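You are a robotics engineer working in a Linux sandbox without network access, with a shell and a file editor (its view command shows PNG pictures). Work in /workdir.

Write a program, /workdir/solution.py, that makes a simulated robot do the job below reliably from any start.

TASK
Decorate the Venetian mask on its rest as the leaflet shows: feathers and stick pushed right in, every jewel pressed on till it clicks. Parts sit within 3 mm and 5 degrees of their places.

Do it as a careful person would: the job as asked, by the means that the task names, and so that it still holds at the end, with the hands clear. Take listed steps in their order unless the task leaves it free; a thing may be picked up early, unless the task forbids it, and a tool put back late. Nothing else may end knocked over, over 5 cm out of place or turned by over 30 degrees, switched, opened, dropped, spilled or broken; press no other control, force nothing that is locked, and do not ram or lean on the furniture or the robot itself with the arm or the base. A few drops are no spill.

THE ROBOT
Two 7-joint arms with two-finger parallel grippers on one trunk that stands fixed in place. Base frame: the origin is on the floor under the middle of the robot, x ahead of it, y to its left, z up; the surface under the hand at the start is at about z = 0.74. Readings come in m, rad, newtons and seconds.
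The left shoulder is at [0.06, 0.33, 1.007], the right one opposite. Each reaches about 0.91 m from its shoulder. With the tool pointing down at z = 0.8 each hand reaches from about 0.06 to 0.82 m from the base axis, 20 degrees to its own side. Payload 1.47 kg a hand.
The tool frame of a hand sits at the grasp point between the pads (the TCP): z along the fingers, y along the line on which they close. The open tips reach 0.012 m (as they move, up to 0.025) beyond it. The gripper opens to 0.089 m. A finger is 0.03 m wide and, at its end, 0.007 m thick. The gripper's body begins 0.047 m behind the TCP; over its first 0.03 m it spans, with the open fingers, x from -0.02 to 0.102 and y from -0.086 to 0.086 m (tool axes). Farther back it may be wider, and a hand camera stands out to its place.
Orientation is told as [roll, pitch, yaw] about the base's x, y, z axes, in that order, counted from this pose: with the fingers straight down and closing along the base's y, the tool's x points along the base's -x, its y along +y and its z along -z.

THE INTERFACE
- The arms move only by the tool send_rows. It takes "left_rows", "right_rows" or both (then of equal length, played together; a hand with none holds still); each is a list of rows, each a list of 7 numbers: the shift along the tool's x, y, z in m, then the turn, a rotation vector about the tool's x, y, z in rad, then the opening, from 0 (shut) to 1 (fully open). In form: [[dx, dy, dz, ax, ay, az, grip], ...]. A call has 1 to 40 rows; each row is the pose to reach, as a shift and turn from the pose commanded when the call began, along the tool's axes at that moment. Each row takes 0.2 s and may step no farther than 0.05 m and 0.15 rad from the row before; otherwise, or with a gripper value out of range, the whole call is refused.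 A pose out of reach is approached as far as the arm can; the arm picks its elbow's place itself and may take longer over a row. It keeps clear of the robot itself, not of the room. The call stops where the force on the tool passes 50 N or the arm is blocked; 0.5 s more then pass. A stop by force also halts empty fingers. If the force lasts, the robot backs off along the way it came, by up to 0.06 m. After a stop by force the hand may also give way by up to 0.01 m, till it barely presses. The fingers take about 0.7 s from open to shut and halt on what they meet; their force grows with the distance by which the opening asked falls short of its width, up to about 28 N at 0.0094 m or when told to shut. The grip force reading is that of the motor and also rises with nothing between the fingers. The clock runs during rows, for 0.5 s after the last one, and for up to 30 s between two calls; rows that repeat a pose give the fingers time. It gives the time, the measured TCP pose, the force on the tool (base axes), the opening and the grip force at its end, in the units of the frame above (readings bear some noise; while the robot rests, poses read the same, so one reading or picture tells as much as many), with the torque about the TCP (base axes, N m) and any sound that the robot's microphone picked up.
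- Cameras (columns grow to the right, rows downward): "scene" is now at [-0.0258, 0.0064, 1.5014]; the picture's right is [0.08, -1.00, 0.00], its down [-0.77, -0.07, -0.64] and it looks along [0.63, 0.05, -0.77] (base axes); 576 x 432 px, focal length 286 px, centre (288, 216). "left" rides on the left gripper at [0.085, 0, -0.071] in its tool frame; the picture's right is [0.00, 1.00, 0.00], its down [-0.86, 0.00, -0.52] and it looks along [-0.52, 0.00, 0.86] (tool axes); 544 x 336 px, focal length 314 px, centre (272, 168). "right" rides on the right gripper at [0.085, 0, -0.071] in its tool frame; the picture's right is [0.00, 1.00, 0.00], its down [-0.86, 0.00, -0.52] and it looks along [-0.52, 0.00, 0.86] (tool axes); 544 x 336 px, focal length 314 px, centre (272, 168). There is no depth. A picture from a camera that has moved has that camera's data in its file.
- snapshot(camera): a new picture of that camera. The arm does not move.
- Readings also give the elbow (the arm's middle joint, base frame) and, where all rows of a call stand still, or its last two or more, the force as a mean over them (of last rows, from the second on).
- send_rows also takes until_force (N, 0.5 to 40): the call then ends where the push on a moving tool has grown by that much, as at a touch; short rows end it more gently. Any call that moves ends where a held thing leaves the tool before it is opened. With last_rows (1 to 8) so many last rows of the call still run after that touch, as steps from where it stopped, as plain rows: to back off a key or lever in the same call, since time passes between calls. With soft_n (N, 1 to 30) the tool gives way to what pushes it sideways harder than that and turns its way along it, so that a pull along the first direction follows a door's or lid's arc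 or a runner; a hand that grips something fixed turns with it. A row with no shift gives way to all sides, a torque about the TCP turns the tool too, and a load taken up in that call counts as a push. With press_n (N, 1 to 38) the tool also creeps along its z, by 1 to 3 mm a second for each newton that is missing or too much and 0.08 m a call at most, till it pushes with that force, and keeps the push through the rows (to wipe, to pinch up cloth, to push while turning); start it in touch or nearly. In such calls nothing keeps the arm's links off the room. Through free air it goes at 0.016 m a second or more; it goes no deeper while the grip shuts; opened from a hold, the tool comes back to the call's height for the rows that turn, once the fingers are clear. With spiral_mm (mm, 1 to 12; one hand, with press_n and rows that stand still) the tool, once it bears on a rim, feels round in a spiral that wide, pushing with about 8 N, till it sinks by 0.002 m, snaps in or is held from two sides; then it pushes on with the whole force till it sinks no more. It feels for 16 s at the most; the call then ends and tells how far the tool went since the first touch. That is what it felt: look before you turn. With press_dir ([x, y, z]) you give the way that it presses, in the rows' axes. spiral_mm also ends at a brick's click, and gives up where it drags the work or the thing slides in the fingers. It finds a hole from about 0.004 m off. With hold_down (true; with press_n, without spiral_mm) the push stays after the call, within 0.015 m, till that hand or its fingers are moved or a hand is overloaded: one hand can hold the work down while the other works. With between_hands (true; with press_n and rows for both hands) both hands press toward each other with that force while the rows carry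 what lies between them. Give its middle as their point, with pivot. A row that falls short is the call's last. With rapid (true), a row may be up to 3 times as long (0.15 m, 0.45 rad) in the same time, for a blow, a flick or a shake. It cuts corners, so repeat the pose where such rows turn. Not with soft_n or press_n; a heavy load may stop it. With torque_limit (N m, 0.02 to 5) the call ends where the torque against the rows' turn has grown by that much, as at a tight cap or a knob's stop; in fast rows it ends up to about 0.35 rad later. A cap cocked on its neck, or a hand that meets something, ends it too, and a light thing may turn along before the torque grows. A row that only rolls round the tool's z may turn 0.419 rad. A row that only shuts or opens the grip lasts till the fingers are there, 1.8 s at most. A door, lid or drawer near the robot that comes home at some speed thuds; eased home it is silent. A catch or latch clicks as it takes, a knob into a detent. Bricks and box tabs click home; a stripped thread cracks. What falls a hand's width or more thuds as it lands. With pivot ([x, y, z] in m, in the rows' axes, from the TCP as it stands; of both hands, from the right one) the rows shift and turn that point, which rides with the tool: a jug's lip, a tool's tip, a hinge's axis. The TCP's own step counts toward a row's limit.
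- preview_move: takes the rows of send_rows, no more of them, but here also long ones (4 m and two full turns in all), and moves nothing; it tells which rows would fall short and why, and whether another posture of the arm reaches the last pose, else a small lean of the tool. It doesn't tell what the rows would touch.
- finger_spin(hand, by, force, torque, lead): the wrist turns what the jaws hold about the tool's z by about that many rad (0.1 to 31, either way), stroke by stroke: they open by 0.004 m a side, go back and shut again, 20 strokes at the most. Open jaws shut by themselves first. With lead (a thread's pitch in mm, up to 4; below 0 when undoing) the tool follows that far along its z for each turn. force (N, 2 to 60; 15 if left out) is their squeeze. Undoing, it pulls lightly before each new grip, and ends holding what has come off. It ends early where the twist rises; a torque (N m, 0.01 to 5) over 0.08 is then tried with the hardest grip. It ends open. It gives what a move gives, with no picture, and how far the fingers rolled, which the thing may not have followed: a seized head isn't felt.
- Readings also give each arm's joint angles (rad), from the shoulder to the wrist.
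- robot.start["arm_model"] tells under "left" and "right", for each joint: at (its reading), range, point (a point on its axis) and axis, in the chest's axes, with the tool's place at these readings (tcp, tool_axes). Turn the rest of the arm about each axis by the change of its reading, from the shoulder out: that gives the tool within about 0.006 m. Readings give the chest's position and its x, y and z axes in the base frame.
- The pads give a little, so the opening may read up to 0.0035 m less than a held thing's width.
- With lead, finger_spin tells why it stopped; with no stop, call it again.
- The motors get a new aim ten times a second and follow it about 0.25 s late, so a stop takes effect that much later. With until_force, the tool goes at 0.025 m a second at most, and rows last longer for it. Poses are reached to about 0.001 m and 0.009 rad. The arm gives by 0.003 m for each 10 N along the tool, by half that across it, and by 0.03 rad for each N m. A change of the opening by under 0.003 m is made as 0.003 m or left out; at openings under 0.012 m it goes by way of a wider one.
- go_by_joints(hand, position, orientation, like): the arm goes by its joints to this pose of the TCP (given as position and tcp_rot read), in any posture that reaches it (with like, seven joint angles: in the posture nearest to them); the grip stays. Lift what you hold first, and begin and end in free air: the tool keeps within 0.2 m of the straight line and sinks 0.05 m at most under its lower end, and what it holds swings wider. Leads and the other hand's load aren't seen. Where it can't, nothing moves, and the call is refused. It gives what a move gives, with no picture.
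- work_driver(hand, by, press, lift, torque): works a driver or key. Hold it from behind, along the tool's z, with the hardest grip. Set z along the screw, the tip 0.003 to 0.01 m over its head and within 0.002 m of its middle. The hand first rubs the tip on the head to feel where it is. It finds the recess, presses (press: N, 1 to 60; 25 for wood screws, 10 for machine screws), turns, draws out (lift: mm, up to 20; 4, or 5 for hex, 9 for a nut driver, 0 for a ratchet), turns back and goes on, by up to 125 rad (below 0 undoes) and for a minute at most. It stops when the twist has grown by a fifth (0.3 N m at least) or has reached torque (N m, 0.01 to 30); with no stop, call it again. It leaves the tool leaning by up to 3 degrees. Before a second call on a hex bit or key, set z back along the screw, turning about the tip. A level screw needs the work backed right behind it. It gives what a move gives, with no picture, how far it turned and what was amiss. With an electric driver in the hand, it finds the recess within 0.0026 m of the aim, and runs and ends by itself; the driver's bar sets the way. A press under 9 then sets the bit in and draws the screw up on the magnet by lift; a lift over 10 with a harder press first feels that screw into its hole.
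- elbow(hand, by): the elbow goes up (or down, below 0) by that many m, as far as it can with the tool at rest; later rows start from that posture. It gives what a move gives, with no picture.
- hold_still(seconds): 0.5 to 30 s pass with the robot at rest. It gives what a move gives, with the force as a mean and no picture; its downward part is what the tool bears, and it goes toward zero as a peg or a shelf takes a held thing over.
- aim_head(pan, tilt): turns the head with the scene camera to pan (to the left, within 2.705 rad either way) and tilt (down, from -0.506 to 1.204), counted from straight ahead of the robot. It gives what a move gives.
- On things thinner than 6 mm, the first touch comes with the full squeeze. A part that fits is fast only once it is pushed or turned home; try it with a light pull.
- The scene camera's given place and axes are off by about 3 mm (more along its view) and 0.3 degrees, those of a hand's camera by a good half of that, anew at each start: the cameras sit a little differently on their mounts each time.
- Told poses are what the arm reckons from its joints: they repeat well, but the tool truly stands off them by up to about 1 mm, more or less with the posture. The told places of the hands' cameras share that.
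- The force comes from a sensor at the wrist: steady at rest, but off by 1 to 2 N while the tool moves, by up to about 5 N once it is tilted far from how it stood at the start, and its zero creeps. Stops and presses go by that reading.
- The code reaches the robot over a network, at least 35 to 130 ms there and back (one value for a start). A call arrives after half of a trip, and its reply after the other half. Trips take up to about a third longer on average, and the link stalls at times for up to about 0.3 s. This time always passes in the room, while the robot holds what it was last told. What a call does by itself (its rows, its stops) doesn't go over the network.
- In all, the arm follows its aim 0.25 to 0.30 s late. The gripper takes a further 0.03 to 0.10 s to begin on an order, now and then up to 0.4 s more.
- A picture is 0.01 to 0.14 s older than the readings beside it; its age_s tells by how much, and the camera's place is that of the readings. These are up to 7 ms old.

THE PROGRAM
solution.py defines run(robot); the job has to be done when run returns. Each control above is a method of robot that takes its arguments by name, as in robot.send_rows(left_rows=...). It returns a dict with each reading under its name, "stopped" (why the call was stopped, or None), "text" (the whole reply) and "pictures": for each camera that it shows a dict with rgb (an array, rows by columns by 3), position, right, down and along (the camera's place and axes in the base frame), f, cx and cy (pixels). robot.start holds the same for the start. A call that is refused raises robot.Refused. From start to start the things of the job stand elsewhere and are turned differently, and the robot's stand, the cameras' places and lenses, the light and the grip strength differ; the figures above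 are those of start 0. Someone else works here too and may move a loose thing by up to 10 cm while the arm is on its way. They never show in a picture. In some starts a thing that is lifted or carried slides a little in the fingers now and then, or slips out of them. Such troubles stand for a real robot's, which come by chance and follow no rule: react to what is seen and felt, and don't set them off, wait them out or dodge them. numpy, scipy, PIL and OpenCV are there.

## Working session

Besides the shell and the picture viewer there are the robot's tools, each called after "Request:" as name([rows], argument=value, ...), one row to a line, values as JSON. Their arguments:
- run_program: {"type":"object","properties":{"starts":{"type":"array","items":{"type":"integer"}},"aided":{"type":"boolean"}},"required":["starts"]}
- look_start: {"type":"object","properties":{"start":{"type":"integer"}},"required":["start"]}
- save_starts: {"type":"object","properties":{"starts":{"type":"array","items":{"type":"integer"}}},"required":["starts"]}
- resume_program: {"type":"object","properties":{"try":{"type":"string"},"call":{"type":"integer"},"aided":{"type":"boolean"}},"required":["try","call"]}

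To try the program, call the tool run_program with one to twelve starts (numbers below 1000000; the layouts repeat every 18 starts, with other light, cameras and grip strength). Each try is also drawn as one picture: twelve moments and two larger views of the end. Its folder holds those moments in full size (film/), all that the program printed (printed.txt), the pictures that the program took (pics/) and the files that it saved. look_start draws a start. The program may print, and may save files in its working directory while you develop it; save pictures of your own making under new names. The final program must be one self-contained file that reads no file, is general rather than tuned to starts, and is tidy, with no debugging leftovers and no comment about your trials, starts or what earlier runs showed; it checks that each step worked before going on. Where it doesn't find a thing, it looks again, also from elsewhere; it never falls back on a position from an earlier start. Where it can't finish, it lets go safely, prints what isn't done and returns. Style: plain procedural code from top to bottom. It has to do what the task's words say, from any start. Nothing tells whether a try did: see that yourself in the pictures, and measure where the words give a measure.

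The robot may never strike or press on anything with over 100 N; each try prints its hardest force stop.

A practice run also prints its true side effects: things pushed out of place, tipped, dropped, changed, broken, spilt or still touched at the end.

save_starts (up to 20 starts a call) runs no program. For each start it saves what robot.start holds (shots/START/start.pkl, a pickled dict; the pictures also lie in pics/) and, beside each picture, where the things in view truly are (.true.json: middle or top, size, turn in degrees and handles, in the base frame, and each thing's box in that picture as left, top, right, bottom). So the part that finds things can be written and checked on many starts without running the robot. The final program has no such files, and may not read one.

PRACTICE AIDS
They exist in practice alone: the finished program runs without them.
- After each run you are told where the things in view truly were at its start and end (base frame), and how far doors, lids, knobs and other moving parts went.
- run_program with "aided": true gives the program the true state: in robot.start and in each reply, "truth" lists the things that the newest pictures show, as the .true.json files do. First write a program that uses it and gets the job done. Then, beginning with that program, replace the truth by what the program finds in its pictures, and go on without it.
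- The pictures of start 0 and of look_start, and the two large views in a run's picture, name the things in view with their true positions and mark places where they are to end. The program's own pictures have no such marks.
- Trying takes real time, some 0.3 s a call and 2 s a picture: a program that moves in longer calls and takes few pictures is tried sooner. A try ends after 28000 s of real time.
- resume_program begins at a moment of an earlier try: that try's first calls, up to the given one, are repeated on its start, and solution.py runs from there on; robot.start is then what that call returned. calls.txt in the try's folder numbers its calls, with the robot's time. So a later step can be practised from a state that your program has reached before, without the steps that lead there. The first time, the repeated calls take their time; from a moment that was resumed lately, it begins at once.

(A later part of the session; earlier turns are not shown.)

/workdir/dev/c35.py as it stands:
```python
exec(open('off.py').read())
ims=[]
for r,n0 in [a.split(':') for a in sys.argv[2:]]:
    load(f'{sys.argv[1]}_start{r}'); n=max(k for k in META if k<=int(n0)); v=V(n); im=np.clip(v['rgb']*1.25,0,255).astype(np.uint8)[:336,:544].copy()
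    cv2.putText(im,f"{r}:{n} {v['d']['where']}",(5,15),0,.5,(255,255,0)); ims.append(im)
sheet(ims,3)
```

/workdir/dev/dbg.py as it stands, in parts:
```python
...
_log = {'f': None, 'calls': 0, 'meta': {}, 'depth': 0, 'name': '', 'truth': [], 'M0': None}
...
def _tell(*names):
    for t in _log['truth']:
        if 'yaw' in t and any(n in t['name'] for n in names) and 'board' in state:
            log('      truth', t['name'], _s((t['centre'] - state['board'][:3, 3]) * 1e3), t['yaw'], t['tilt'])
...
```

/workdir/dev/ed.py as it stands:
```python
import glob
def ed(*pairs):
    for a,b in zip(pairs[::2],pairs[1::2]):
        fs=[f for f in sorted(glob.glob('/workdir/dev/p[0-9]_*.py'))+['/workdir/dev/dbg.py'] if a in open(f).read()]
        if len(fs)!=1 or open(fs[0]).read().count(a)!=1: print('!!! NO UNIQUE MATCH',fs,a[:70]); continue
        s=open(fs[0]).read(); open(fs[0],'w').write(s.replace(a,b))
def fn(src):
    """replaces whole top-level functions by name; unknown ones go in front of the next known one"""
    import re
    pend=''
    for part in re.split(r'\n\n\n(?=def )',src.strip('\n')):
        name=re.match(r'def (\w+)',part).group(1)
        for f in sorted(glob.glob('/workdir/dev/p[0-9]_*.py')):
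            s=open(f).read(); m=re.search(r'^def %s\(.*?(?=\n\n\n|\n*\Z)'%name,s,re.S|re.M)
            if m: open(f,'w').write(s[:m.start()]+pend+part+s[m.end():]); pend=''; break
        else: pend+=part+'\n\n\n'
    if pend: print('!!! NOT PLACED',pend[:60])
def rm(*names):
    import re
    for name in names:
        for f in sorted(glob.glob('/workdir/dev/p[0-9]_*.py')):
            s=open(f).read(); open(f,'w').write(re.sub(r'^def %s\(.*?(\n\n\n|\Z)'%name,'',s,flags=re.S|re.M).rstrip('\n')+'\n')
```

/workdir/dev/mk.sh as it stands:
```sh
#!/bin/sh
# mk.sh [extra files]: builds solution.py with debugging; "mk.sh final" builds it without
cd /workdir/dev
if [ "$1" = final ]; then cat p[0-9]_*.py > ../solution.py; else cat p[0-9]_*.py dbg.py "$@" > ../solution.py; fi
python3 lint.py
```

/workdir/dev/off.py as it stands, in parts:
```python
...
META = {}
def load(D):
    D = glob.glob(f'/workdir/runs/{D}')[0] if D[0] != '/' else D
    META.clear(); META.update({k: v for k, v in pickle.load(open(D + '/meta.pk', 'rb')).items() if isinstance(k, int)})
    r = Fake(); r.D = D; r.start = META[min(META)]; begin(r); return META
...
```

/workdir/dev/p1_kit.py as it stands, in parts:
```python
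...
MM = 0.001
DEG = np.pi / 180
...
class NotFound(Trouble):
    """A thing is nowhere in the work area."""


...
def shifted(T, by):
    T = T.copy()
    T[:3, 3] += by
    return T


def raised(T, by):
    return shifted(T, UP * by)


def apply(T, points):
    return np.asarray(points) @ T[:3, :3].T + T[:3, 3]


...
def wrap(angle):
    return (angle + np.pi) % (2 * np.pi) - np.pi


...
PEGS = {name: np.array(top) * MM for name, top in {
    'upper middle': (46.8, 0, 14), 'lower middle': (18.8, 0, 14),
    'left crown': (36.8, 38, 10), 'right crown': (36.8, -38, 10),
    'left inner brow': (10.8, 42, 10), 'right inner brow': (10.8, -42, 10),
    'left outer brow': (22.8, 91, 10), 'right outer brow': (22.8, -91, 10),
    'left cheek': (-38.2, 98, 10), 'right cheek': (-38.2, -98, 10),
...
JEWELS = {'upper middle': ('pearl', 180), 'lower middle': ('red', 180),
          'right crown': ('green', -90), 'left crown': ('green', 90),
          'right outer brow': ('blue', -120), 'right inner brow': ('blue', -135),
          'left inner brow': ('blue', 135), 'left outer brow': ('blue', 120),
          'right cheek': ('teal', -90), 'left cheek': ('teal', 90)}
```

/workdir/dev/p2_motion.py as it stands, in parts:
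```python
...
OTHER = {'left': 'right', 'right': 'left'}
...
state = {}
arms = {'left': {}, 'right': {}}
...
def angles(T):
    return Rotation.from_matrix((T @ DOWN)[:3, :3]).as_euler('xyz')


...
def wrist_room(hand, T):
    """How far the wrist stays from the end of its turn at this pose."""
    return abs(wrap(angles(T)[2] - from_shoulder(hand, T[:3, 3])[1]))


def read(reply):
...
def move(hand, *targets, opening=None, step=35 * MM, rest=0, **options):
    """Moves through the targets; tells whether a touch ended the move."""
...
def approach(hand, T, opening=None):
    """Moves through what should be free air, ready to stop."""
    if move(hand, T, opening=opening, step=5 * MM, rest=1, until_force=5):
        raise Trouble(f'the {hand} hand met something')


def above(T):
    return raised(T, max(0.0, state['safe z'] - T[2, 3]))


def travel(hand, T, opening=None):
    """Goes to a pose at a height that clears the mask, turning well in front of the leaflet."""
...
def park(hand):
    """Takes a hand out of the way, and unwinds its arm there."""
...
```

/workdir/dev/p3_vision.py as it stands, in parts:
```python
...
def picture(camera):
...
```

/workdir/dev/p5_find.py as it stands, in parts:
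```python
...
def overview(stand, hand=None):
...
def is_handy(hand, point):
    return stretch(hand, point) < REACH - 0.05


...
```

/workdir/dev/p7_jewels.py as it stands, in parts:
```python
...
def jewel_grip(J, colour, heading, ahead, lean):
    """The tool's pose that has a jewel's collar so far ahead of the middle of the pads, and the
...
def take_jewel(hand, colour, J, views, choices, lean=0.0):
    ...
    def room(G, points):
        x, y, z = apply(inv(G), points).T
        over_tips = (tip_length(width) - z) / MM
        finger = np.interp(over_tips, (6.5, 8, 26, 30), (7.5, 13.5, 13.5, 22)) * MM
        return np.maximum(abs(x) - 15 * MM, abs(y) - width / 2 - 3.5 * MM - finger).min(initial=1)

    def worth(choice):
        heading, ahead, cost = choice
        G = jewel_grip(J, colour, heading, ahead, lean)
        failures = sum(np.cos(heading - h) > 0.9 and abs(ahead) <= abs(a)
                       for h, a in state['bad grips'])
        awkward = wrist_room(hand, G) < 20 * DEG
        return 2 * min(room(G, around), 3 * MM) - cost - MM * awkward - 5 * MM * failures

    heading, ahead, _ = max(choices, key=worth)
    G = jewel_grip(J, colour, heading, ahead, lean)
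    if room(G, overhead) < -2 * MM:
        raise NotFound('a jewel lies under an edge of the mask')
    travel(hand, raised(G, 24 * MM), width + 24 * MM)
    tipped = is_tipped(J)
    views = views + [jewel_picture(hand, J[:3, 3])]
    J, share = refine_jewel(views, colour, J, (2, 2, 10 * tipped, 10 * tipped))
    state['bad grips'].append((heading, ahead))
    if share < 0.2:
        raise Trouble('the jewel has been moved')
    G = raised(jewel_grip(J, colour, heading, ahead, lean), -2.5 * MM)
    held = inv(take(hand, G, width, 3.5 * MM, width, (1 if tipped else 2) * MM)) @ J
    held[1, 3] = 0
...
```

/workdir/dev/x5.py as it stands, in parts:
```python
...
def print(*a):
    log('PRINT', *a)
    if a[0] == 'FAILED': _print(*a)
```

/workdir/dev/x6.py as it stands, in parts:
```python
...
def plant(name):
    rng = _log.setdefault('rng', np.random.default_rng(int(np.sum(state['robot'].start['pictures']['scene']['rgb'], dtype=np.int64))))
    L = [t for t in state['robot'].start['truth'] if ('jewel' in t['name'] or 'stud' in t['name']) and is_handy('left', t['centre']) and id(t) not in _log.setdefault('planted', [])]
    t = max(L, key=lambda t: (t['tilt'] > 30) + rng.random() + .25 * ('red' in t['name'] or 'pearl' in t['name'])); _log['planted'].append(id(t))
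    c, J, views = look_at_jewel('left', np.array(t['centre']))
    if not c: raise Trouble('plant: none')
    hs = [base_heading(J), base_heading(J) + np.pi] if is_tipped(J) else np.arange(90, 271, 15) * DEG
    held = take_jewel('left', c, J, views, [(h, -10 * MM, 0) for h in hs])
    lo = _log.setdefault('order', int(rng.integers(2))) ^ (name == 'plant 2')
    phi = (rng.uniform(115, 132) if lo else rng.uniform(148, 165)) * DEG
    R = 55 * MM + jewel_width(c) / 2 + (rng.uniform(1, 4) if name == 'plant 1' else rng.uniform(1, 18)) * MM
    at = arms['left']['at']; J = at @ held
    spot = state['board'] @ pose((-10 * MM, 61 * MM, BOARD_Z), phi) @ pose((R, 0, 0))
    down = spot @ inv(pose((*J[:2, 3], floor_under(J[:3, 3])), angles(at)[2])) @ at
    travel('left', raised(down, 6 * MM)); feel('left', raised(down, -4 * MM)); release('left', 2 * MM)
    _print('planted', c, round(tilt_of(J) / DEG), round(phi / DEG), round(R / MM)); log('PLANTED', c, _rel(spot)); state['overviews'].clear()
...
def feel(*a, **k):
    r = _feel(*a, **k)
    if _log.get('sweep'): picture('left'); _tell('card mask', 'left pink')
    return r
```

View /workdir/pics/a.png

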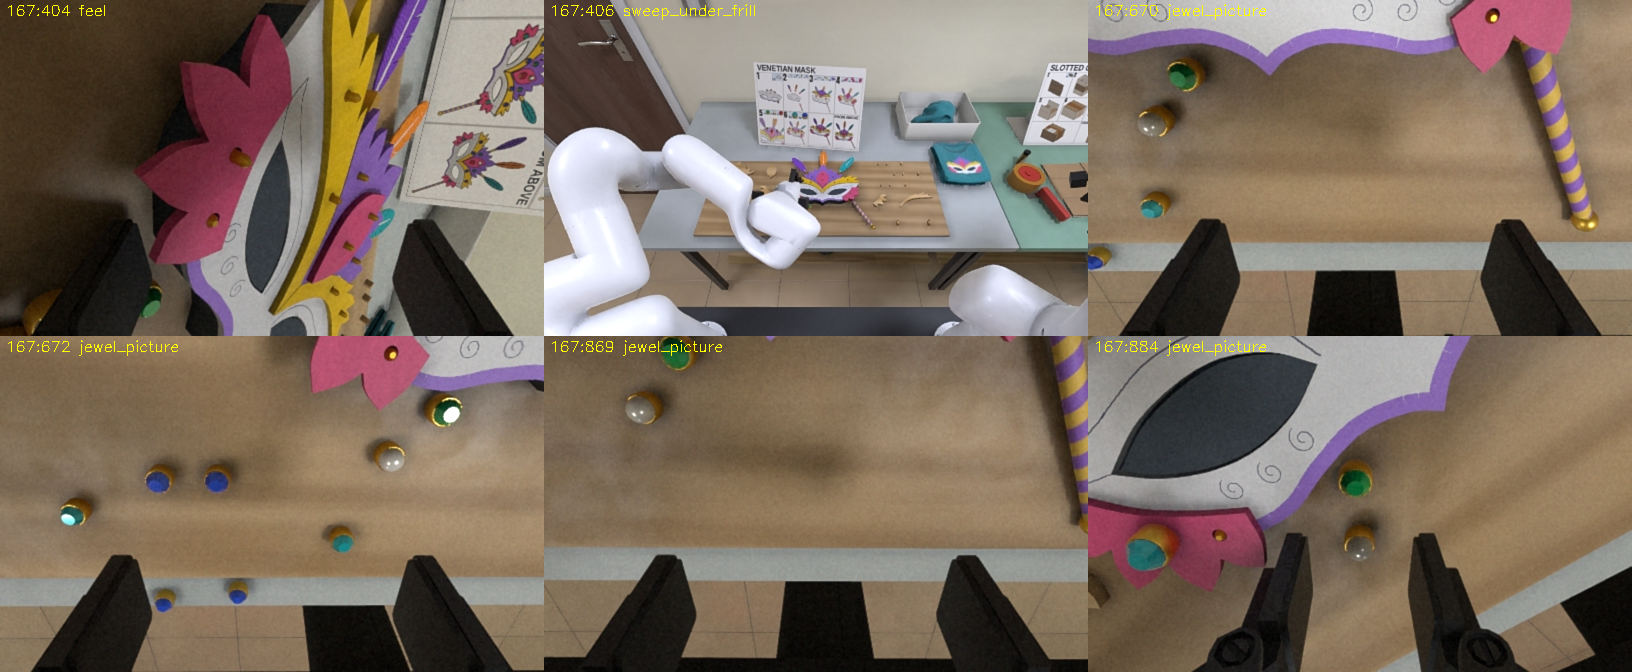

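```bash
cd /workdir/dev; cat > e10.py <<'E'
from ed import *
ed("""    heading, ahead, _ = max(choices, key=worth)
    G = jewel_grip(J, colour, heading, ahead, lean)
    if room(G, overhead) < -2 * MM:
        raise NotFound('a jewel lies under an edge of the mask')
    travel(hand, raised(G, 24 * MM), width + 24 * MM)
""","""    choices = [c for c in choices if room(jewel_grip(J, colour, *c[:2], lean), overhead) > -2 * MM]
    if not choices:
        raise NotFound('a jewel lies under an edge of the mask')
    heading, ahead, _ = max(choices, key=worth)
    travel(hand, raised(jewel_grip(J, colour, heading, ahead, lean), 24 * MM), width + 24 * MM)
""",
'"""A thing is nowhere in the work area."""','"""A thing is nowhere to be had in the work area."""')
E
python3 e10.py; awk -F'[][]' '($2>=620 && $2<=705)' ../runs/030_start166/log.txt | grep -v "truth\|fit work" | cut -c1-135 | head -40; awk -F'[][]' '($2>=322 && $2<=340)' ../runs/030_start162/log.txt | grep -v "truth\|fit work" | cut -c1-135 | head;  awk -F'[][]' '($2>=86 && $2<=124)' ../runs/030_start169/log.txt | grep -v "truth\|fit work\|search" | cut -c1-135 | head -40;  python3 c35.py 030 166:631 166:639 166:691 169:90 169:104 169:117
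```

```text
[620] SWEPT
[620] PRINT left cheek: its jewel was not found
[622]     JOINTS left (3.0 1.1 -1.9 3.0 1.7 0.5 0.8) (0.5 -0.9 -1.0 2.3 -0.7 1.5 -1.4) None dt 4.5
[628]   jewel teal 2 0.69 (-89.1 51.2 -18.9) moved (0.0 0.2 -0.3) tilt 0 az 0 err (0.1 -0.4 1.1) teal  T0
[631]   jewel teal 3 0.67 (-89.0 51.2 -19.1) moved (0.1 0.0 -0.2) tilt 0 az 0 err (0.2 -0.4 0.9) teal  T0
[633]     mv l 2.5 (-95.5 51.0 -0.6) F (0.4 0.1 0.3) w 20.7 T
[635]   take left (-95.5 51.0 1.3 -0.1 -0.2 -179.8) off (0.5 -0.2 3.8) w 14.0 13.5 27.9
[641]     mv l 3 (-38.0 105.0 35.0) F (0.2 0.5 0.2) w 13.5 T
[645]     mv l 3 (-38.1 103.9 38.1) F (0.6 0.3 -0.4) w 13.5 T
[649]     mv l 3 (-38.9 105.1 35.7) F (0.9 0.2 0.2) w 13.5 T
[653]     mv l 3 (-38.3 104.8 38.1) F (0.7 0.3 -0.5) w 13.5 T
[657]     mv l 3 (-39.5 104.6 35.8) F (1.6 0.4 0.7) w 13.5 T
[661]     mv l 3 (-39.1 102.9 39.4) F (0.7 0.6 -0.1) w 13.5 T
[665]     mv l 3 (-39.5 101.8 40.1) F (0.8 0.3 0.2) w 13.5 T
[669]     mv l 3 (-39.6 105.5 37.5) F (1.5 -0.5 -0.8) w 13.5 T
[673]     mv l 3 (-37.7 105.0 39.2) F (0.7 0.0 -0.2) w 13.5 T
[677]     mv l 3 (-42.3 104.2 40.0) F (0.6 0.5 0.5) w 13.5 T
[681]     mv l 3 (-40.8 103.5 40.1) F (0.4 0.0 0.0) w 13.5 T
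[682] PRINT left cheek: the jewel does not find its peg
[685]     mv l 2.5 (-95.3 50.7 4.1) F (0.7 -0.2 0.0) w 13.5 T
[693]   jewel teal 2 0.74 (-88.6 50.6 -18.9) moved (-0.0 0.1 -0.3) tilt 0 az 0 err (0.5 -0.0 1.2) teal  T0
[696]   jewel teal 3 0.74 (-88.6 50.6 -18.9) moved (0.0 -0.0 -0.1) tilt 0 az 0 err (0.5 -0.0 1.1) teal  T0
[698]     mv l 2.5 (-95.0 50.4 -0.8) F (0.9 0.0 0.3) w 21.3 T
[700]   take left (-95.2 50.4 1.6 0.1 0.0 -179.9) off (0.4 -0.2 4.1) w 14.0 13.5 27.3
[325]   jewel pearl 2 0.00 (65.0 24.8 -17.0) moved (-1.2 0.1 1.6) tilt 180 az 0 err (18.4 23.0 -32.9) white T0
[325]   jewel red 2 0.00 (64.3 19.9 -15.8) moved (-1.1 -2.4 1.3) tilt 180 az 0 err (17.7 18.1 -31.8) white T0
[325]   jewel pearl 2 0.00 (63.9 23.4 -23.9) moved (-1.9 1.1 1.2) tilt 180 az 0 err (17.2 21.6 -39.8) white T0
[325]   jewel red 2 0.00 (63.1 16.6 -22.3) moved (-1.3 -2.3 2.3) tilt 180 az 0 err (16.5 14.8 -38.3) white T0
[332] PRINT lower middle: the left arm fell short
[334]     JOINTS left (1.2 -1.7 -0.8 2.2 -1.2 2.3 -0.9) (0.5 -0.9 -1.0 2.3 -0.7 1.5 -1.4) None dt 1.8
[340]   jewel pearl 2 0.00 (-138.3 -355.1 -21.4) moved (0.3 0.0 -1.5) tilt 107 az 9 
[340]   jewel red 2 0.00 (-138.6 -355.3 -21.2) moved (-0.0 -0.5 -0.9) tilt 108 az 7 
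[340]   jewel pearl 2 0.00 (-142.2 -360.0 -30.8) moved (-0.4 1.1 -0.3) tilt 124 az 0 
[340]   jewel red 2 0.00 (-141.8 -360.3 -31.1) moved (-0.2 0.4 -0.0) tilt 116 az 10 
[86]   fit purple feather 1 0.94 (129.2 -206.7 -13.1 -0.1 -0.1 -90.2)
[88]   fit purple feather 1 0.98 (128.6 -206.8 -12.6 -0.0 -0.5 -90.0)
[88]   fit purple feather 1 0.99 (128.9 -206.2 -12.0 -0.0 -0.4 -90.0)
[88]   fit purple feather 1 0.95 (132.9 -198.4 -1.0 -0.0 2.0 -90.9)
[90]   fit purple feather 2 0.99 (129.1 -205.8 -11.4 -0.0 -0.2 -90.1)
[90]   fit purple feather 1 0.95 (129.1 -207.1 -12.0 0.0 -0.0 -90.1)
[92]     mv r 2.5 (129.3 -242.9 13.2) F (0.4 0.5 -0.4) w 18.0 
[93]   take right (129.3 -242.8 13.2 -0.1 -14.7 -90.2) off (0.2 -0.2 0.5) w 8.0 7.9 24.9
[96] PRINT purple feather: the right arm fell short
[98]     mv r 2.5 (128.2 -242.2 13.9) F (0.4 0.3 -1.0) w 7.9 
[102]     JOINTS right (-2.7 0.8 2.2 2.3 -0.6 1.4 -1.5) (0.5 -0.9 -1.0 2.3 -0.7 1.5 -1.4) None dt 4.6
[104]   fit purple feather 1 0.32 (21.0 -253.4 -13.0 0.0 0.0 90.3)
[106]   fit purple feather 1 0.22 (-3.3 371.8 -13.0 0.0 0.0 -40.3)
[108]   fit purple feather 1 0.21 (-23.4 386.2 -13.0 -0.0 -0.0 -39.1)
[111]   fit purple feather 1 0.37 (-35.7 -339.8 -13.0 -0.0 0.0 -89.0)
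[113]   fit purple feather 1 0.95 (128.5 -206.0 -13.2 -0.0 -0.1 -90.7)
[115]   fit purple feather 1 0.98 (128.2 -206.3 -12.8 -0.0 -0.5 -90.3)
[115]   fit purple feather 1 0.99 (128.4 -205.9 -12.3 -0.0 -0.4 -90.3)
[115]   fit purple feather 1 0.96 (132.4 -198.3 -1.4 -0.1 2.0 -91.2)
[117]   fit purple feather 2 0.97 (128.8 -205.0 -11.1 -0.0 0.0 -90.5)
[117]   fit purple feather 1 0.95 (128.8 -205.9 -12.0 0.0 -0.0 -90.4)
[119]     mv r 2.5 (128.2 -241.9 12.2) F (0.5 0.0 -0.6) w 18.5 
[120]   take right (128.2 -241.8 12.2 0.2 -15.1 -90.7) off (-0.3 -0.4 -0.5) w 8.0 7.9 24.9
[123]     mv r  (104.0 -240.9 59.2) F (0.6 0.4 -0.1) w 0.0 stopped in row 1 (right hand): the held thing left the tool; the commanded p
[123] PRINT purple feather: it slipped out of the fingers
```

View /workdir/pics/a.png

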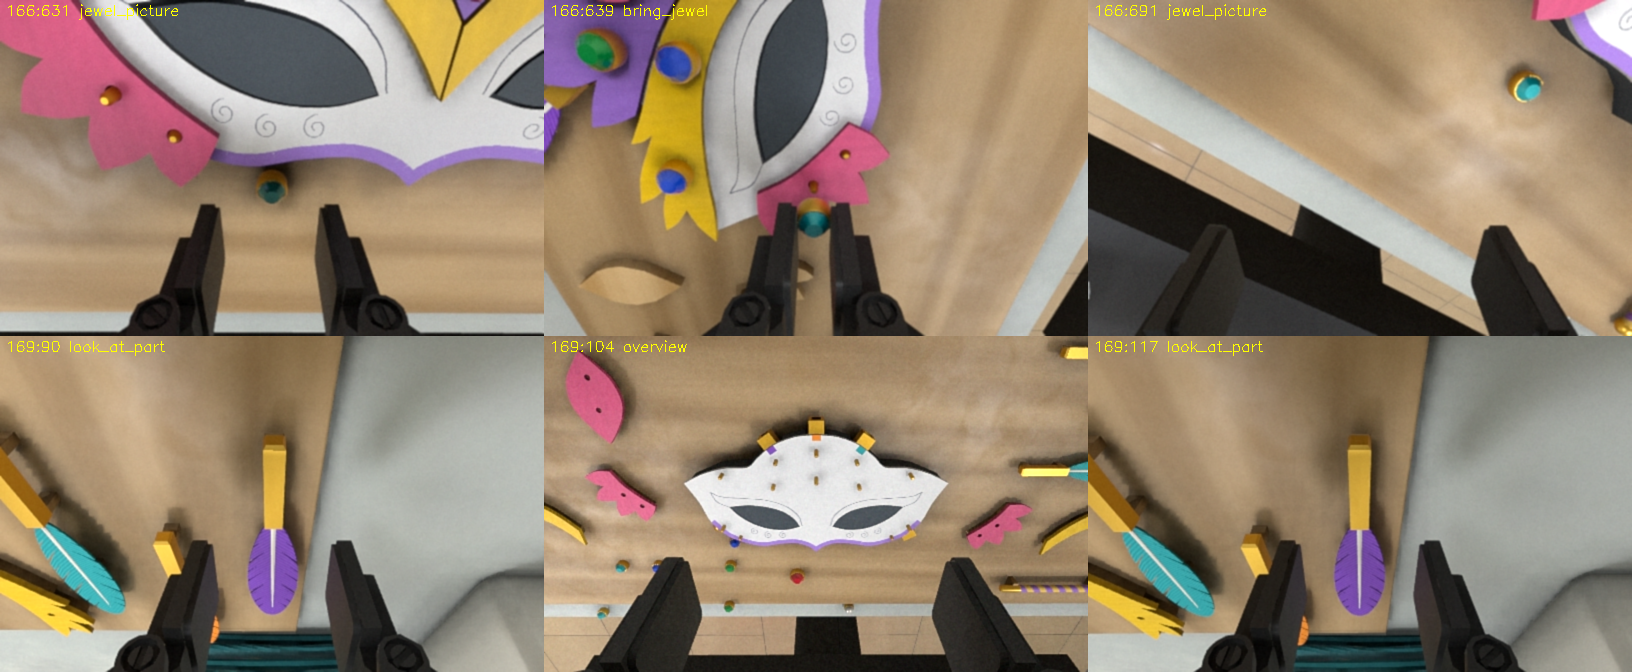

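```bash
cd /workdir/dev; cat > e11.py <<'E'
from ed import *
fn('''
def travel(hand, T, opening=None):
    """Goes to a pose at a height that clears the mask. The hand turns well in front of the leaflet,
    and carries things over the board rather than over the table's edge."""
    def within(P, least=-1.0, most=1.0):
        x = (inv(state['board']) @ P)[0, 3]
        return shifted(above(P), state['board'][:3, 0] * (np.clip(x, least, most) - x))

    park(OTHER[hand])
    state['hand'], now = hand, arms[hand]['aim']
    rise = state['safe z'] - now[2, 3]
    if rise > 2 * MM:
        halfway = raised(now, rise / 2)
        now = above(now) if arms[hand]['taken'] is None else within(now, least=-150 * MM)
        move(hand, halfway, now, step=12 * MM)
    turns = abs(wrap(angles(T)[2] - angles(now)[2])) > 20 * DEG or wrist_room(hand, T) < 30 * DEG
    way = [within(P, most=40 * MM) for P in (now, T) if turns]
    move(hand, *way, above(T), opening=opening, rest=1)
    if T[2, 3] < state['safe z']:
        approach(hand, T)
''')
E
python3 e11.py
python3 - <<'E'
s=open('x6.py').read()
s=s.replace("""    L = [t for t in state['robot'].start['truth'] if ('jewel' in t['name'] or 'stud' in t['name']) and is_handy('left', t['centre']) and id(t) not in _log.setdefault('planted', [])]
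""","""    L = []
    for st in ((-100, 270, 130), (-100, 60, 130)):
        overview(st)
        L += [t for t in _log['truth'] if ('jewel' in t['name'] or 'stud' in t['name']) and is_handy('left', t['centre']) and (t['centre'] - state['board'][:3, 3])[0] < -.1]
""").replace("; _log['planted'].append(id(t))","")
s=s.replace("    if _log.get('sweep'): picture('left'); _tell('card mask', 'left pink')","    if _log.get('sweep') and len(a) > 3: picture('left'); _tell('card mask', 'left pink')")
open('x6.py','w').write(s)
E
./mk.sh x6.py
```

```text
1826 lines
```

Request:
run_program(starts=[163,175,176,178,184,186], aided=true)

```text
start 163: the program ran to its end; ended at 1517 s after 779 calls; force stops 0; side effects: none; picture: runs/031_start163/film.png
truly, at the start (base frame, m): lilac crown middle [0.513, 0.26, 0.761], turned -90.0 degrees; pink petal middle [0.516, 0.128, 0.761], turned -90.0 degrees; left yellow brow middle [0.394, 0.265, 0.761], turned -90.0 degrees; left pink frill middle [0.416, 0.135, 0.761], turned -90.0 degrees; right yellow brow middle [0.378, -0.405, 0.761], turned -90.0 degrees; right pink frill middle [0.376, -0.275, 0.761], turned -90.0 degrees; purple feather middle [0.556, -0.348, 0.765], turned -180.0 degrees; orange feather middle [0.502, -0.405, 0.765], turned -180.0 degrees; teal feather middle [0.448, -0.348, 0.765], turned -180.0 degrees; gold stick middle [0.283, -0.381, 0.765], turned -180.0 degrees; red jewel middle [0.313, -0.008, 0.758], turned -90.0 degrees; card mask middle [0.427, -0.07, 0.774], turned -90.0 degrees; mask work board middle [0.408, -0.07, 0.758], turned -90.0 degrees
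truly, at the end (base frame, m): lilac crown middle [0.469, -0.068, 0.779], turned -90.0 degrees; pink petal middle [0.455, -0.068, 0.783], turned -90.0 degrees; left yellow brow middle [0.43, -0.001, 0.779], turned -90.0 degrees; left pink frill middle [0.386, 0.03, 0.779], turned -90.0 degrees; right yellow brow middle [0.431, -0.136, 0.779], turned -90.0 degrees; right pink frill middle [0.386, -0.168, 0.779], turned -90.0 degrees; purple feather middle [0.529, 0.008, 0.763], turned -57.0 degrees; orange feather middle [0.552, -0.07, 0.763], turned -92.0 degrees; teal feather middle [0.528, -0.148, 0.763], turned -125.0 degrees; gold stick middle [0.323, -0.202, 0.762], turned 122.0 degrees; blue jewel middle [0.45, 0.022, 0.788], turned 6.0 degrees; folded teal t-shirt middle [0.563, -0.604, 0.771], turned -89.0 degrees; red tape gun middle [0.437, -0.836, 0.769], turned 10.0 degrees; folded teal t-shirt middle [0.573, -0.6, 0.75], turned -91.0 degrees
planted red 0 161 66
planted pearl 0 116 78
upper middle: its jewel was not found
upper middle: its jewel was not found
upper middle: the left arm fell short
lower middle: the left hand met something
right crown: the fingers came down on something
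The mask is decorated.

start 175: the program ran to its end; ended at 1221 s after 680 calls; force stops 0; side effects: none; picture: runs/031_start175/film.png
truly, at the start (base frame, m): lilac crown middle [0.563, 0.41, 0.761], turned -90.0 degrees; pink petal middle [0.566, 0.278, 0.761], turned -90.0 degrees; left yellow brow middle [0.444, 0.415, 0.761], turned -90.0 degrees; left pink frill middle [0.466, 0.285, 0.761], turned -90.0 degrees; right yellow brow middle [0.428, -0.255, 0.761], turned -90.0 degrees; right pink frill middle [0.426, -0.125, 0.761], turned -90.0 degrees; purple feather middle [0.606, -0.198, 0.765], turned 180.0 degrees; orange feather middle [0.552, -0.255, 0.765], turned 180.0 degrees; teal feather middle [0.498, -0.198, 0.765], turned 180.0 degrees; gold stick middle [0.333, -0.231, 0.765], turned -180.0 degrees; red jewel middle [0.363, 0.142, 0.758], turned -90.0 degrees; card mask middle [0.477, 0.08, 0.774], turned -90.0 degrees; mask work board middle [0.458, 0.08, 0.758], turned -90.0 degrees; mask leaflet middle [0.834, 0.092, 0.873], turned -105.0 degrees
truly, at the end (base frame, m): lilac crown middle [0.52, 0.08, 0.779], turned -90.0 degrees; pink petal middle [0.505, 0.08, 0.783], turned -90.0 degrees; left yellow brow middle [0.48, 0.147, 0.779], turned -90.0 degrees; left pink frill middle [0.436, 0.18, 0.779], turned -90.0 degrees; right yellow brow middle [0.48, 0.013, 0.779], turned -91.0 degrees; right pink frill middle [0.436, -0.019, 0.779], turned -89.0 degrees; purple feather middle [0.578, 0.158, 0.763], turned -56.0 degrees; orange feather middle [0.602, 0.081, 0.763], turned -89.0 degrees; teal feather middle [0.577, 0.001, 0.763], turned -126.0 degrees; gold stick middle [0.373, -0.052, 0.762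], turned 123.0 degrees; red jewel middle [0.496, 0.081, 0.793], turned -63.0 degrees; blue jewel middle [0.5, -0.01, 0.788], turned -10.0 degrees; red tape gun middle [0.487, -0.686, 0.769], turned 10.0 degrees; brown carton left bottom flap middle [0.408, -0.86, 0.748], turned to 0.0 degrees (shut 90.0, open 0.0); brown carton front bottom flap middle [0.404, -0.895, 0.742], turned to 0.0 degrees (shut 90.0, open 0.0); brown carton left wall middle [0.493, -0.86, 0.748], turned to 2.0 degrees (shut 90.0, open 0.0)
truly, parts that move: brown carton left bottom flap turns from 90 (shut) to 0 (open) degrees: 0 at the start, 0 to 0 on the way, 0 at the end; brown carton front bottom flap turns from 90 (shut) to 0 (open) degrees: 0 at the start, 0 to 0 on the way, 0 at the end; brown carton left wall turns from 90 (shut) to 0 (open) degrees: 2 at the start, 2 to 2 on the way, 2 at the end
planted pearl 125 158 64
planted red 0 116 74
stick: it slipped out of the fingers
lower middle: a jewel lies under an edge of the mask
purple feather: the mask is not where it was
The mask is decorated.

start 176: the program ran to its end; ended at 1534 s after 799 calls; force stops 0; side effects: none; picture: runs/031_start176/film.png
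truly, at the start (base frame, m): lilac crown middle [0.563, 0.41, 0.761], turned -90.0 degrees; pink petal middle [0.566, 0.278, 0.761], turned -90.0 degrees; left yellow brow middle [0.444, 0.415, 0.761], turned -90.0 degrees; left pink frill middle [0.466, 0.285, 0.761], turned -90.0 degrees; right yellow brow middle [0.428, -0.255, 0.761], turned -90.0 degrees; right pink frill middle [0.426, -0.125, 0.761], turned -90.0 degrees; purple feather middle [0.606, -0.198, 0.765], turned 180.0 degrees; orange feather middle [0.552, -0.255, 0.765], turned 180.0 degrees; teal feather middle [0.498, -0.198, 0.765], turned 180.0 degrees; gold stick middle [0.333, -0.231, 0.765], turned -180.0 degrees; red jewel middle [0.343, 0.13, 0.758], turned 126.0 degrees; green jewel middle [0.363, 0.187, 0.757], turned -90.0 degrees; green jewel middle [0.318, 0.187, 0.757], turned -90.0 degrees; blue jewel middle [0.363, 0.232, 0.757], turned -90.0 degrees; card mask middle [0.477, 0.08, 0.774], turned -90.0 degrees; mask work board middle [0.458, 0.08, 0.758], turned -90.0 degrees
truly, at the end (base frame, m): lilac crown middle [0.52, 0.081, 0.779], turned -90.0 degrees; pink petal middle [0.505, 0.081, 0.783], turned -90.0 degrees; left yellow brow middle [0.481, 0.148, 0.779], turned -90.0 degrees; left pink frill middle [0.437, 0.181, 0.779], turned -90.0 degrees; right yellow brow middle [0.48, 0.014, 0.779], turned -90.0 degrees; right pink frill middle [0.436, -0.019, 0.779], turned -89.0 degrees; purple feather middle [0.578, 0.16, 0.763], turned -54.0 degrees; orange feather middle [0.603, 0.082, 0.763], turned -89.0 degrees; teal feather middle [0.578, 0.002, 0.763], turned -125.0 degrees; gold stick middle [0.374, -0.052, 0.762], turned 122.0 degrees; red tape gun middle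 [0.487, -0.686, 0.769], turned 10.0 degrees; brown carton left bottom flap middle [0.408, -0.86, 0.748], turned to 0.0 degrees (shut 90.0, open 0.0); brown carton front bottom flap middle [0.404, -0.895, 0.742], turned to 0.0 degrees (shut 90.0, open 0.0); brown carton left wall middle [0.493, -0.86, 0.748], turned to 2.0 degrees (shut 90.0, open 0.0); folded teal t-shirt middle [0.613, -0.455, 0.771], turned -89.0 degrees; folded teal t-shirt middle [0.623, -0.451, 0.75], turned -91.0 degrees
truly, parts that move: brown carton left bottom flap turns from 90 (shut) to 0 (open) degrees: 0 at the start, 0 to 0 on the way, 0 at the end; brown carton front bottom flap turns from 90 (shut) to 0 (open) degrees: 0 at the start, 0 to 0 on the way, 0 at the end; brown carton left wall turns from 90 (shut) to 0 (open) degrees: 2 at the start, 2 to 2 on the way, 2 at the end
planted pearl 122 154 64
planted red 0 121 75
upper middle: the left arm fell short
upper middle: its jewel was not found
upper middle: its jewel was not found
upper middle: a jewel lies under an edge of the mask
FAILED upper middle
The mask is decorated.

start 178: the program ran to its end; ended at 1543 s after 778 calls; force stops 0; side effects: none; picture: runs/031_start178/film.png
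truly, at the start (base frame, m): lilac crown middle [0.513, 0.26, 0.761], turned -90.0 degrees; pink petal middle [0.516, 0.128, 0.761], turned -90.0 degrees; left yellow brow middle [0.394, 0.265, 0.761], turned -90.0 degrees; left pink frill middle [0.416, 0.135, 0.761], turned -90.0 degrees; right yellow brow middle [0.378, -0.405, 0.761], turned -90.0 degrees; right pink frill middle [0.376, -0.275, 0.761], turned -90.0 degrees; purple feather middle [0.556, -0.348, 0.765], turned -180.0 degrees; orange feather middle [0.502, -0.405, 0.765], turned -180.0 degrees; teal feather middle [0.448, -0.348, 0.765], turned -180.0 degrees; gold stick middle [0.283, -0.381, 0.765], turned -180.0 degrees; red jewel middle [0.313, -0.008, 0.758], turned -90.0 degrees; green jewel middle [0.313, 0.037, 0.757], turned -90.0 degrees; blue jewel middle [0.313, 0.082, 0.757], turned -90.0 degrees; blue jewel middle [0.304, 0.143, 0.757], turned 160.0 degrees; teal jewel middle [0.346, 0.163, 0.757], turned -91.0 degrees; card mask middle [0.427, -0.07, 0.774], turned -90.0 degrees
truly, at the end (base frame, m): lilac crown middle [0.469, -0.069, 0.779], turned -91.0 degrees; pink petal middle [0.455, -0.069, 0.783], turned -90.0 degrees; left yellow brow middle [0.431, -0.001, 0.779], turned -90.0 degrees; left pink frill middle [0.387, 0.031, 0.779], turned -90.0 degrees; right yellow brow middle [0.43, -0.136, 0.779], turned -91.0 degrees; right pink frill middle [0.385, -0.168, 0.779], turned -92.0 degrees; purple feather middle [0.528, 0.009, 0.763], turned -55.0 degrees; orange feather middle [0.553, -0.07, 0.763], turned -90.0 degrees; teal feather middle [0.528, -0.147, 0.763], turned -124.0 degrees; gold stick middle [0.323, -0.202, 0.762], turned 122.0 degrees; red jewel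 middle [0.446, -0.069, 0.793], turned -106.0 degrees; blue jewel middle [0.451, 0.022, 0.788], turned 101.0 degrees; folded teal t-shirt middle [0.563, -0.604, 0.771], turned -89.0 degrees; red tape gun middle [0.437, -0.836, 0.769], turned 10.0 degrees; folded teal t-shirt middle [0.573, -0.6, 0.75], turned -91.0 degrees
planted red 0 130 67
planted pearl 0 156 71
upper middle: the left arm fell short
upper middle: its jewel was not found
upper middle: its jewel was not found
The mask is decorated.

start 184: the program ran to its end; ended at 1161 s after 712 calls; force stops 0; side effects: none; picture: runs/031_start184/film.png
truly, at the start (base frame, m): lilac crown middle [0.563, 0.41, 0.761], turned -90.0 degrees; pink petal middle [0.566, 0.278, 0.761], turned -90.0 degrees; left yellow brow middle [0.444, 0.415, 0.761], turned -90.0 degrees; left pink frill middle [0.466, 0.285, 0.761], turned -90.0 degrees; right yellow brow middle [0.428, -0.255, 0.761], turned -90.0 degrees; right pink frill middle [0.426, -0.125, 0.761], turned -90.0 degrees; purple feather middle [0.606, -0.198, 0.765], turned -180.0 degrees; orange feather middle [0.552, -0.255, 0.765], turned -180.0 degrees; teal feather middle [0.498, -0.198, 0.765], turned -180.0 degrees; gold stick middle [0.333, -0.231, 0.765], turned -180.0 degrees; red jewel middle [0.363, 0.142, 0.758], turned -90.0 degrees; green jewel middle [0.363, 0.187, 0.757], turned -90.0 degrees; blue jewel middle [0.353, 0.219, 0.757], turned 131.0 degrees; blue jewel middle [0.318, 0.232, 0.757], turned -90.0 degrees; blue jewel middle [0.353, 0.286, 0.757], turned 77.0 degrees; blue jewel middle [0.318, 0.277, 0.757], turned -90.0 degrees
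truly, at the end (base frame, m): lilac crown middle [0.563, 0.41, 0.761], turned -90.0 degrees; pink petal middle [0.566, 0.278, 0.761], turned -90.0 degrees; left yellow brow middle [0.444, 0.415, 0.761], turned -90.0 degrees; left pink frill middle [0.466, 0.285, 0.761], turned -90.0 degrees; right yellow brow middle [0.428, -0.255, 0.761], turned -90.0 degrees; right pink frill middle [0.426, -0.125, 0.761], turned -90.0 degrees; purple feather middle [0.606, -0.198, 0.765], turned -180.0 degrees; orange feather middle [0.552, -0.255, 0.765], turned -180.0 degrees; teal feather middle [0.498, -0.198, 0.765], turned -180.0 degrees; gold stick middle [0.333, -0.231, 0.765], turned -180.0 degrees; red jewel middle [0.363, 0.142, 0.758], turned -90.0 degrees; green jewel middle [0.363, 0.187, 0.757], turned -90.0 degrees; green jewel middle [0.276, 0.196, 0.746], turned 145.0 degrees; blue jewel middle [0.353, 0.219, 0.757], turned 131.0 degrees; blue jewel middle [0.318, 0.232, 0.757], turned -90.0 degrees; teal jewel middle [0.282, 0.322, 0.747], turned 91.0 degrees
truly, parts that move: brown carton left bottom flap turns from 90 (shut) to 0 (open) degrees: 0 at the start, 0 to 0 on the way, 0 at the end; brown carton front bottom flap turns from 90 (shut) to 0 (open) degrees: 0 at the start, 0 to 0 on the way, 0 at the end; brown carton left wall turns from 90 (shut) to 0 (open) degrees: 2 at the start, 2 to 2 on the way, 2 at the end
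plant 1: the fingers came down on something
plant 1: the fingers came down on something
plant 1: the fingers came down on something
plant 1: the fingers came down on something
plant 1: the fingers came down on something
plant 1: the fingers came down on something
plant 1: the fingers came down on something
plant 1: the fingers came down on something
plant 1: the fingers came down on something
plant 1: the fingers came down on something
plant 1: the fingers came down on something
plant 1: the fingers came down on something
FAILED plant 1
plant 2: the fingers came down on something
plant 2: the fingers came down on something
plant 2: the fingers came down on something
plant 2: the fingers came down on something
plant 2: the fingers came down on something
plant 2: the fingers came down on something
plant 2: the fingers came down on something
plant 2: the fingers came down on something
plant 2: the fingers came down on something
plant 2: the fingers came down on something
plant 2: the fingers came down on something
plant 2: the fingers came down on something
FAILED plant 2
plant 1: the fingers came down on something
plant 1: the fingers came down on something
plant 1: the fingers came down on something
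plant 1: the fingers came down on something
plant 1: the fingers came down on something
plant 1: the fingers came down on something
plant 1: the fingers came down on something
plant 1: the fingers came down on something
plant 1: the fingers came down on something
plant 1: the fingers came down on something
plant 1: the fingers came down on something
plant 1: the fingers came down on something
FAILED plant 1
plant 2: the fingers came down on something
plant 2: the fingers came down on something
plant 2: the fingers came down on something
plant 2: the fingers came down on something
plant 2: the fingers came down on something
plant 2: the fingers came down on something
plant 2: the fingers came down on something
plant 2: the fingers came down on something
plant 2: the fingers came down on something
plant 2: the fingers came down on something
plant 2: the fingers came down on something
plant 2: the fingers came down on something
FAILED plant 2
Not done: plant plant 1; plant plant 2; put in the purple feather; put in the orange feath

start 186: the program ran to its end; ended at 1217 s after 634 calls; force stops 0; side effects: none; picture: runs/031_start186/film.png
truly, at the start (base frame, m): lilac crown middle [0.613, 0.36, 0.761], turned -90.0 degrees; pink petal middle [0.616, 0.228, 0.761], turned -90.0 degrees; left yellow brow middle [0.494, 0.365, 0.761], turned -90.0 degrees; left pink frill middle [0.516, 0.235, 0.761], turned -90.0 degrees; right yellow brow middle [0.478, -0.305, 0.761], turned -90.0 degrees; right pink frill middle [0.476, -0.175, 0.761], turned -90.0 degrees; purple feather middle [0.656, -0.248, 0.765], turned 180.0 degrees; orange feather middle [0.602, -0.305, 0.765], turned 180.0 degrees; teal feather middle [0.548, -0.248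, 0.765], turned 180.0 degrees; gold stick middle [0.383, -0.281, 0.765], turned 180.0 degrees; red jewel middle [0.413, 0.092, 0.758], turned -90.0 degrees; white pearl stud middle [0.307, -0.039, 0.747], turned -142.0 degrees; green jewel middle [0.413, 0.137, 0.757], turned -90.0 degrees; green jewel middle [0.308, 0.104, 0.746], turned 164.0 degrees; blue jewel middle [0.413, 0.182, 0.757], turned -90.0 degrees; blue jewel middle [0.378, 0.174, 0.757], turned 86.0 degrees
truly, at the end (base frame, m): lilac crown middle [0.569, 0.03, 0.779], turned -90.0 degrees; pink petal middle [0.554, 0.03, 0.783], turned -90.0 degrees; left yellow brow middle [0.53, 0.098, 0.779], turned -91.0 degrees; left pink frill middle [0.485, 0.13, 0.779], turned -89.0 degrees; right yellow brow middle [0.529, -0.037, 0.779], turned -90.0 degrees; right pink frill middle [0.484, -0.069, 0.779], turned -91.0 degrees; purple feather middle [0.628, 0.107, 0.763], turned -57.0 degrees; orange feather middle [0.652, 0.03, 0.763], turned -90.0 degrees; teal feather middle [0.627, -0.049, 0.763], turned -126.0 degrees; gold stick middle [0.422, -0.103, 0.762], turned 122.0 degrees; red jewel middle [0.546, 0.03, 0.793], turned 149.0 degrees; red tape gun middle [0.537, -0.736, 0.769], turned 10.0 degrees; brown carton left bottom flap middle [0.458, -0.91, 0.748], turned to 0.0 degrees (shut 90.0, open 0.0); folded teal t-shirt middle [0.663, -0.505, 0.771], turned -89.0 degrees
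truly, parts that move: brown carton left bottom flap turns from 90 (shut) to 0 (open) degrees: 0 at the start, 0 to 0 on the way, 0 at the end
planted red 0 117 66
planted green 0 156 79
lower middle: a jewel lies under an edge of the mask
left outer brow: the jewel has been moved
The mask is decorated.
```

```bash
cd /workdir/dev
cat > c65.py <<'E'
from off import *
# last true place of each jewel relative to its peg
for D in sorted(glob.glob('/workdir/runs/03[01]_*')):
    load(D); best={}; tilt=0
    for n in sorted(META):
        d=META[n]
        if d['board'] is None: continue
        for t in d['truth']:
            if t['name']=='card mask': tilt=max(tilt,t['tilt'])
            if 'yaw' in t and ('jewel' in t['name'] or 'stud' in t['name']):
                for peg,(c,_) in JEWELS.items():
                    e=(t['centre']-apply(d['mask'],PEGS[peg]))*1e3
                    if peg in d['done'] and norm(e[:2])<5: best[peg]=f"{e[2]:.1f}"+('' if c in t['name'] and t['tilt']<3 else '!')
    print(D[-12:],'mask tilt',tilt,[best.get(p) for p in JEWELS])
E
python3 c65.py
g(){ grep -v "truth" ../runs/031_start$1/log.txt | grep -v "jewel [a-z]* 2 0\.[012]" | grep -B$3 "$2" | cut -c1-130; echo; }
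g 163 "met something" 5; g 175 "not where it was" 5; g 176 "under an edge" 10;  grep -h "JOINTS\|fell short" ../runs/031_start178/log.txt | cut -c1-90
```

```text
030_start162 mask tilt 0 ['2.0', '2.0', '1.0', '1.0', '0.9', '1.0', '1.0', None, None, None]
030_start163 mask tilt 0 [None, None, None, None, None, None, None, None, None, None]
030_start166 mask tilt 0 ['2.0', '2.0', '1.0', '1.0', '0.9', '1.0', '1.0', '1.0', '1.0', '1.0']
030_start167 mask tilt 0 ['1.9', '1.9', '0.9', '0.9', '0.9', '0.9', '0.9', '0.8', '0.9', '0.8']
030_start168 mask tilt 0 ['2.0', '2.0', '1.0', '1.0', '1.0', '1.0', '1.0', '1.0', '1.0', '1.0']
030_start169 mask tilt 0 ['2.2', '2.2', '1.2', '1.2', '1.2', '1.2', '1.2', '1.2', '1.1', '1.1']
030_start172 mask tilt 0 ['1.5', '1.5', '0.5', '0.5', '0.5', '0.5', '0.5', '0.5', '0.5', '0.5']
030_start175 mask tilt 0 [None, None, None, None, None, None, None, None, None, None]
031_start163 mask tilt 0 ['2.0', '2.0', '1.0', '1.0', '1.0', '1.0', '1.0', '1.0', '0.9', '1.0']
031_start175 mask tilt 0 ['1.8', '1.8', '0.8', '0.8', '0.8', '0.8', '0.8', '0.8', '0.8', '0.8']
031_start176 mask tilt 0 ['1.8', '1.8', '0.8', '0.8', '0.8', '0.8', '0.8', '0.8', '0.8', None]
031_start178 mask tilt 0 ['1.8', '1.8', '0.8', '0.8', '0.8', '0.8', '0.8', '0.8', '0.8', '0.8']
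031_start184 mask tilt 0 [None, None, None, None, None, None, None, None, None, None]
031_start186 mask tilt 0 ['2.8', '2.8', '1.8', '1.8', '1.8', '1.8', '1.8', '1.8', '1.8', '1.8']
[492]     mv l 28 (38.9 1.3 33.5) F (-0.3 0.5 2.6) w 14.0 T heard: snap
[494] STEP lower middle t 976.2 cpu 70
[500]   jewel red 2 0.81 (-73.3 79.8 -18.6) moved (-0.3 0.0 0.3) tilt 0 az 0 err (0.9 0.3 0.4) red j T0
[503]   jewel red 3 0.81 (-73.4 79.9 -18.7) moved (-0.1 0.1 -0.1) tilt 0 az 0 err (0.9 0.4 0.3) red j T0
[504]     mv l 5 (-85.2 76.9 24.4) F (0.5 -0.1 0.7) w 26.4 T
[504] PRINT lower middle: the left hand met something

[615] STEP purple feather t 1100.4 cpu 31
[616] BEFORE PUSH
[618]   fit purple feather 1 0.96 (44.2 39.1 -11.1 0.1 1.9 34.5)
[618]   fit work 1 0.33 (1.9 0.2 0.0 -0.0 0.0 -0.0)
[618]   fit work 1 0.52 (1.7 0.0 0.0 -0.0 0.0 0.4)
[618] PRINT purple feather: the mask is not where it was

[466] SWEPT
[466] PRINT upper middle: its jewel was not found
[468]     JOINTS left (3.0 0.8 -2.3 3.0 1.9 0.4 0.2) (0.5 -0.9 -1.0 2.3 -0.7 1.5 -1.4) None dt 4.7
[480]   jewel red 2 0.79 (-64.3 64.4 -33.5) moved (1.2 1.5 -0.5) tilt 101 az 13 err (2.6 -10.7 -13.3) white T117
[482] SWEEP
[485]     mv l 2.5 (11.1 113.4 19.7) F (-1.4 -0.9 1.9) w 88.8 T
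[486]     mv l 2.5 (10.0 110.8 21.0) F (-1.2 -0.9 1.5) w 88.8 
[487]     mv l 2.5 (-41.9 84.2 21.8) F (0.1 -0.9 0.9) w 88.8 
[488]     mv l 2.5 (-46.9 62.1 21.5) F (0.2 -0.5 0.9) w 88.8 
[491] SWEPT
[491] PRINT upper middle: a jewel lies under an edge of the mask

[22]     JOINTS left (-2.5 1.1 2.1 2.2 -0.9 1.7 -1.3) (0.5 -0.9 -1.0 2.3 -0.7 1.5 -1.4) No
[342] PRINT upper middle: the left arm fell short
[345]     JOINTS left (1.2 -1.8 -0.8 2.2 -1.2 2.3 -0.9) (0.5 -0.9 -1.0 2.3 -0.7 1.5 -1.4) 
[370]     JOINTS left (3.1 -1.3 -1.6 1.6 -1.3 1.5 1.5) (0.5 -0.9 -1.0 2.3 -0.7 1.5 -1.4) N
[405]     JOINTS left (1.5 -1.2 -1.1 2.2 2.4 -1.7 -3.1) (0.5 -0.9 -1.0 2.3 -0.7 1.5 -1.4) 
[472]     JOINTS left (1.5 -1.2 -1.1 2.2 2.4 -1.7 -3.1) (0.5 -0.9 -1.0 2.3 -0.7 1.5 -1.4) 
```

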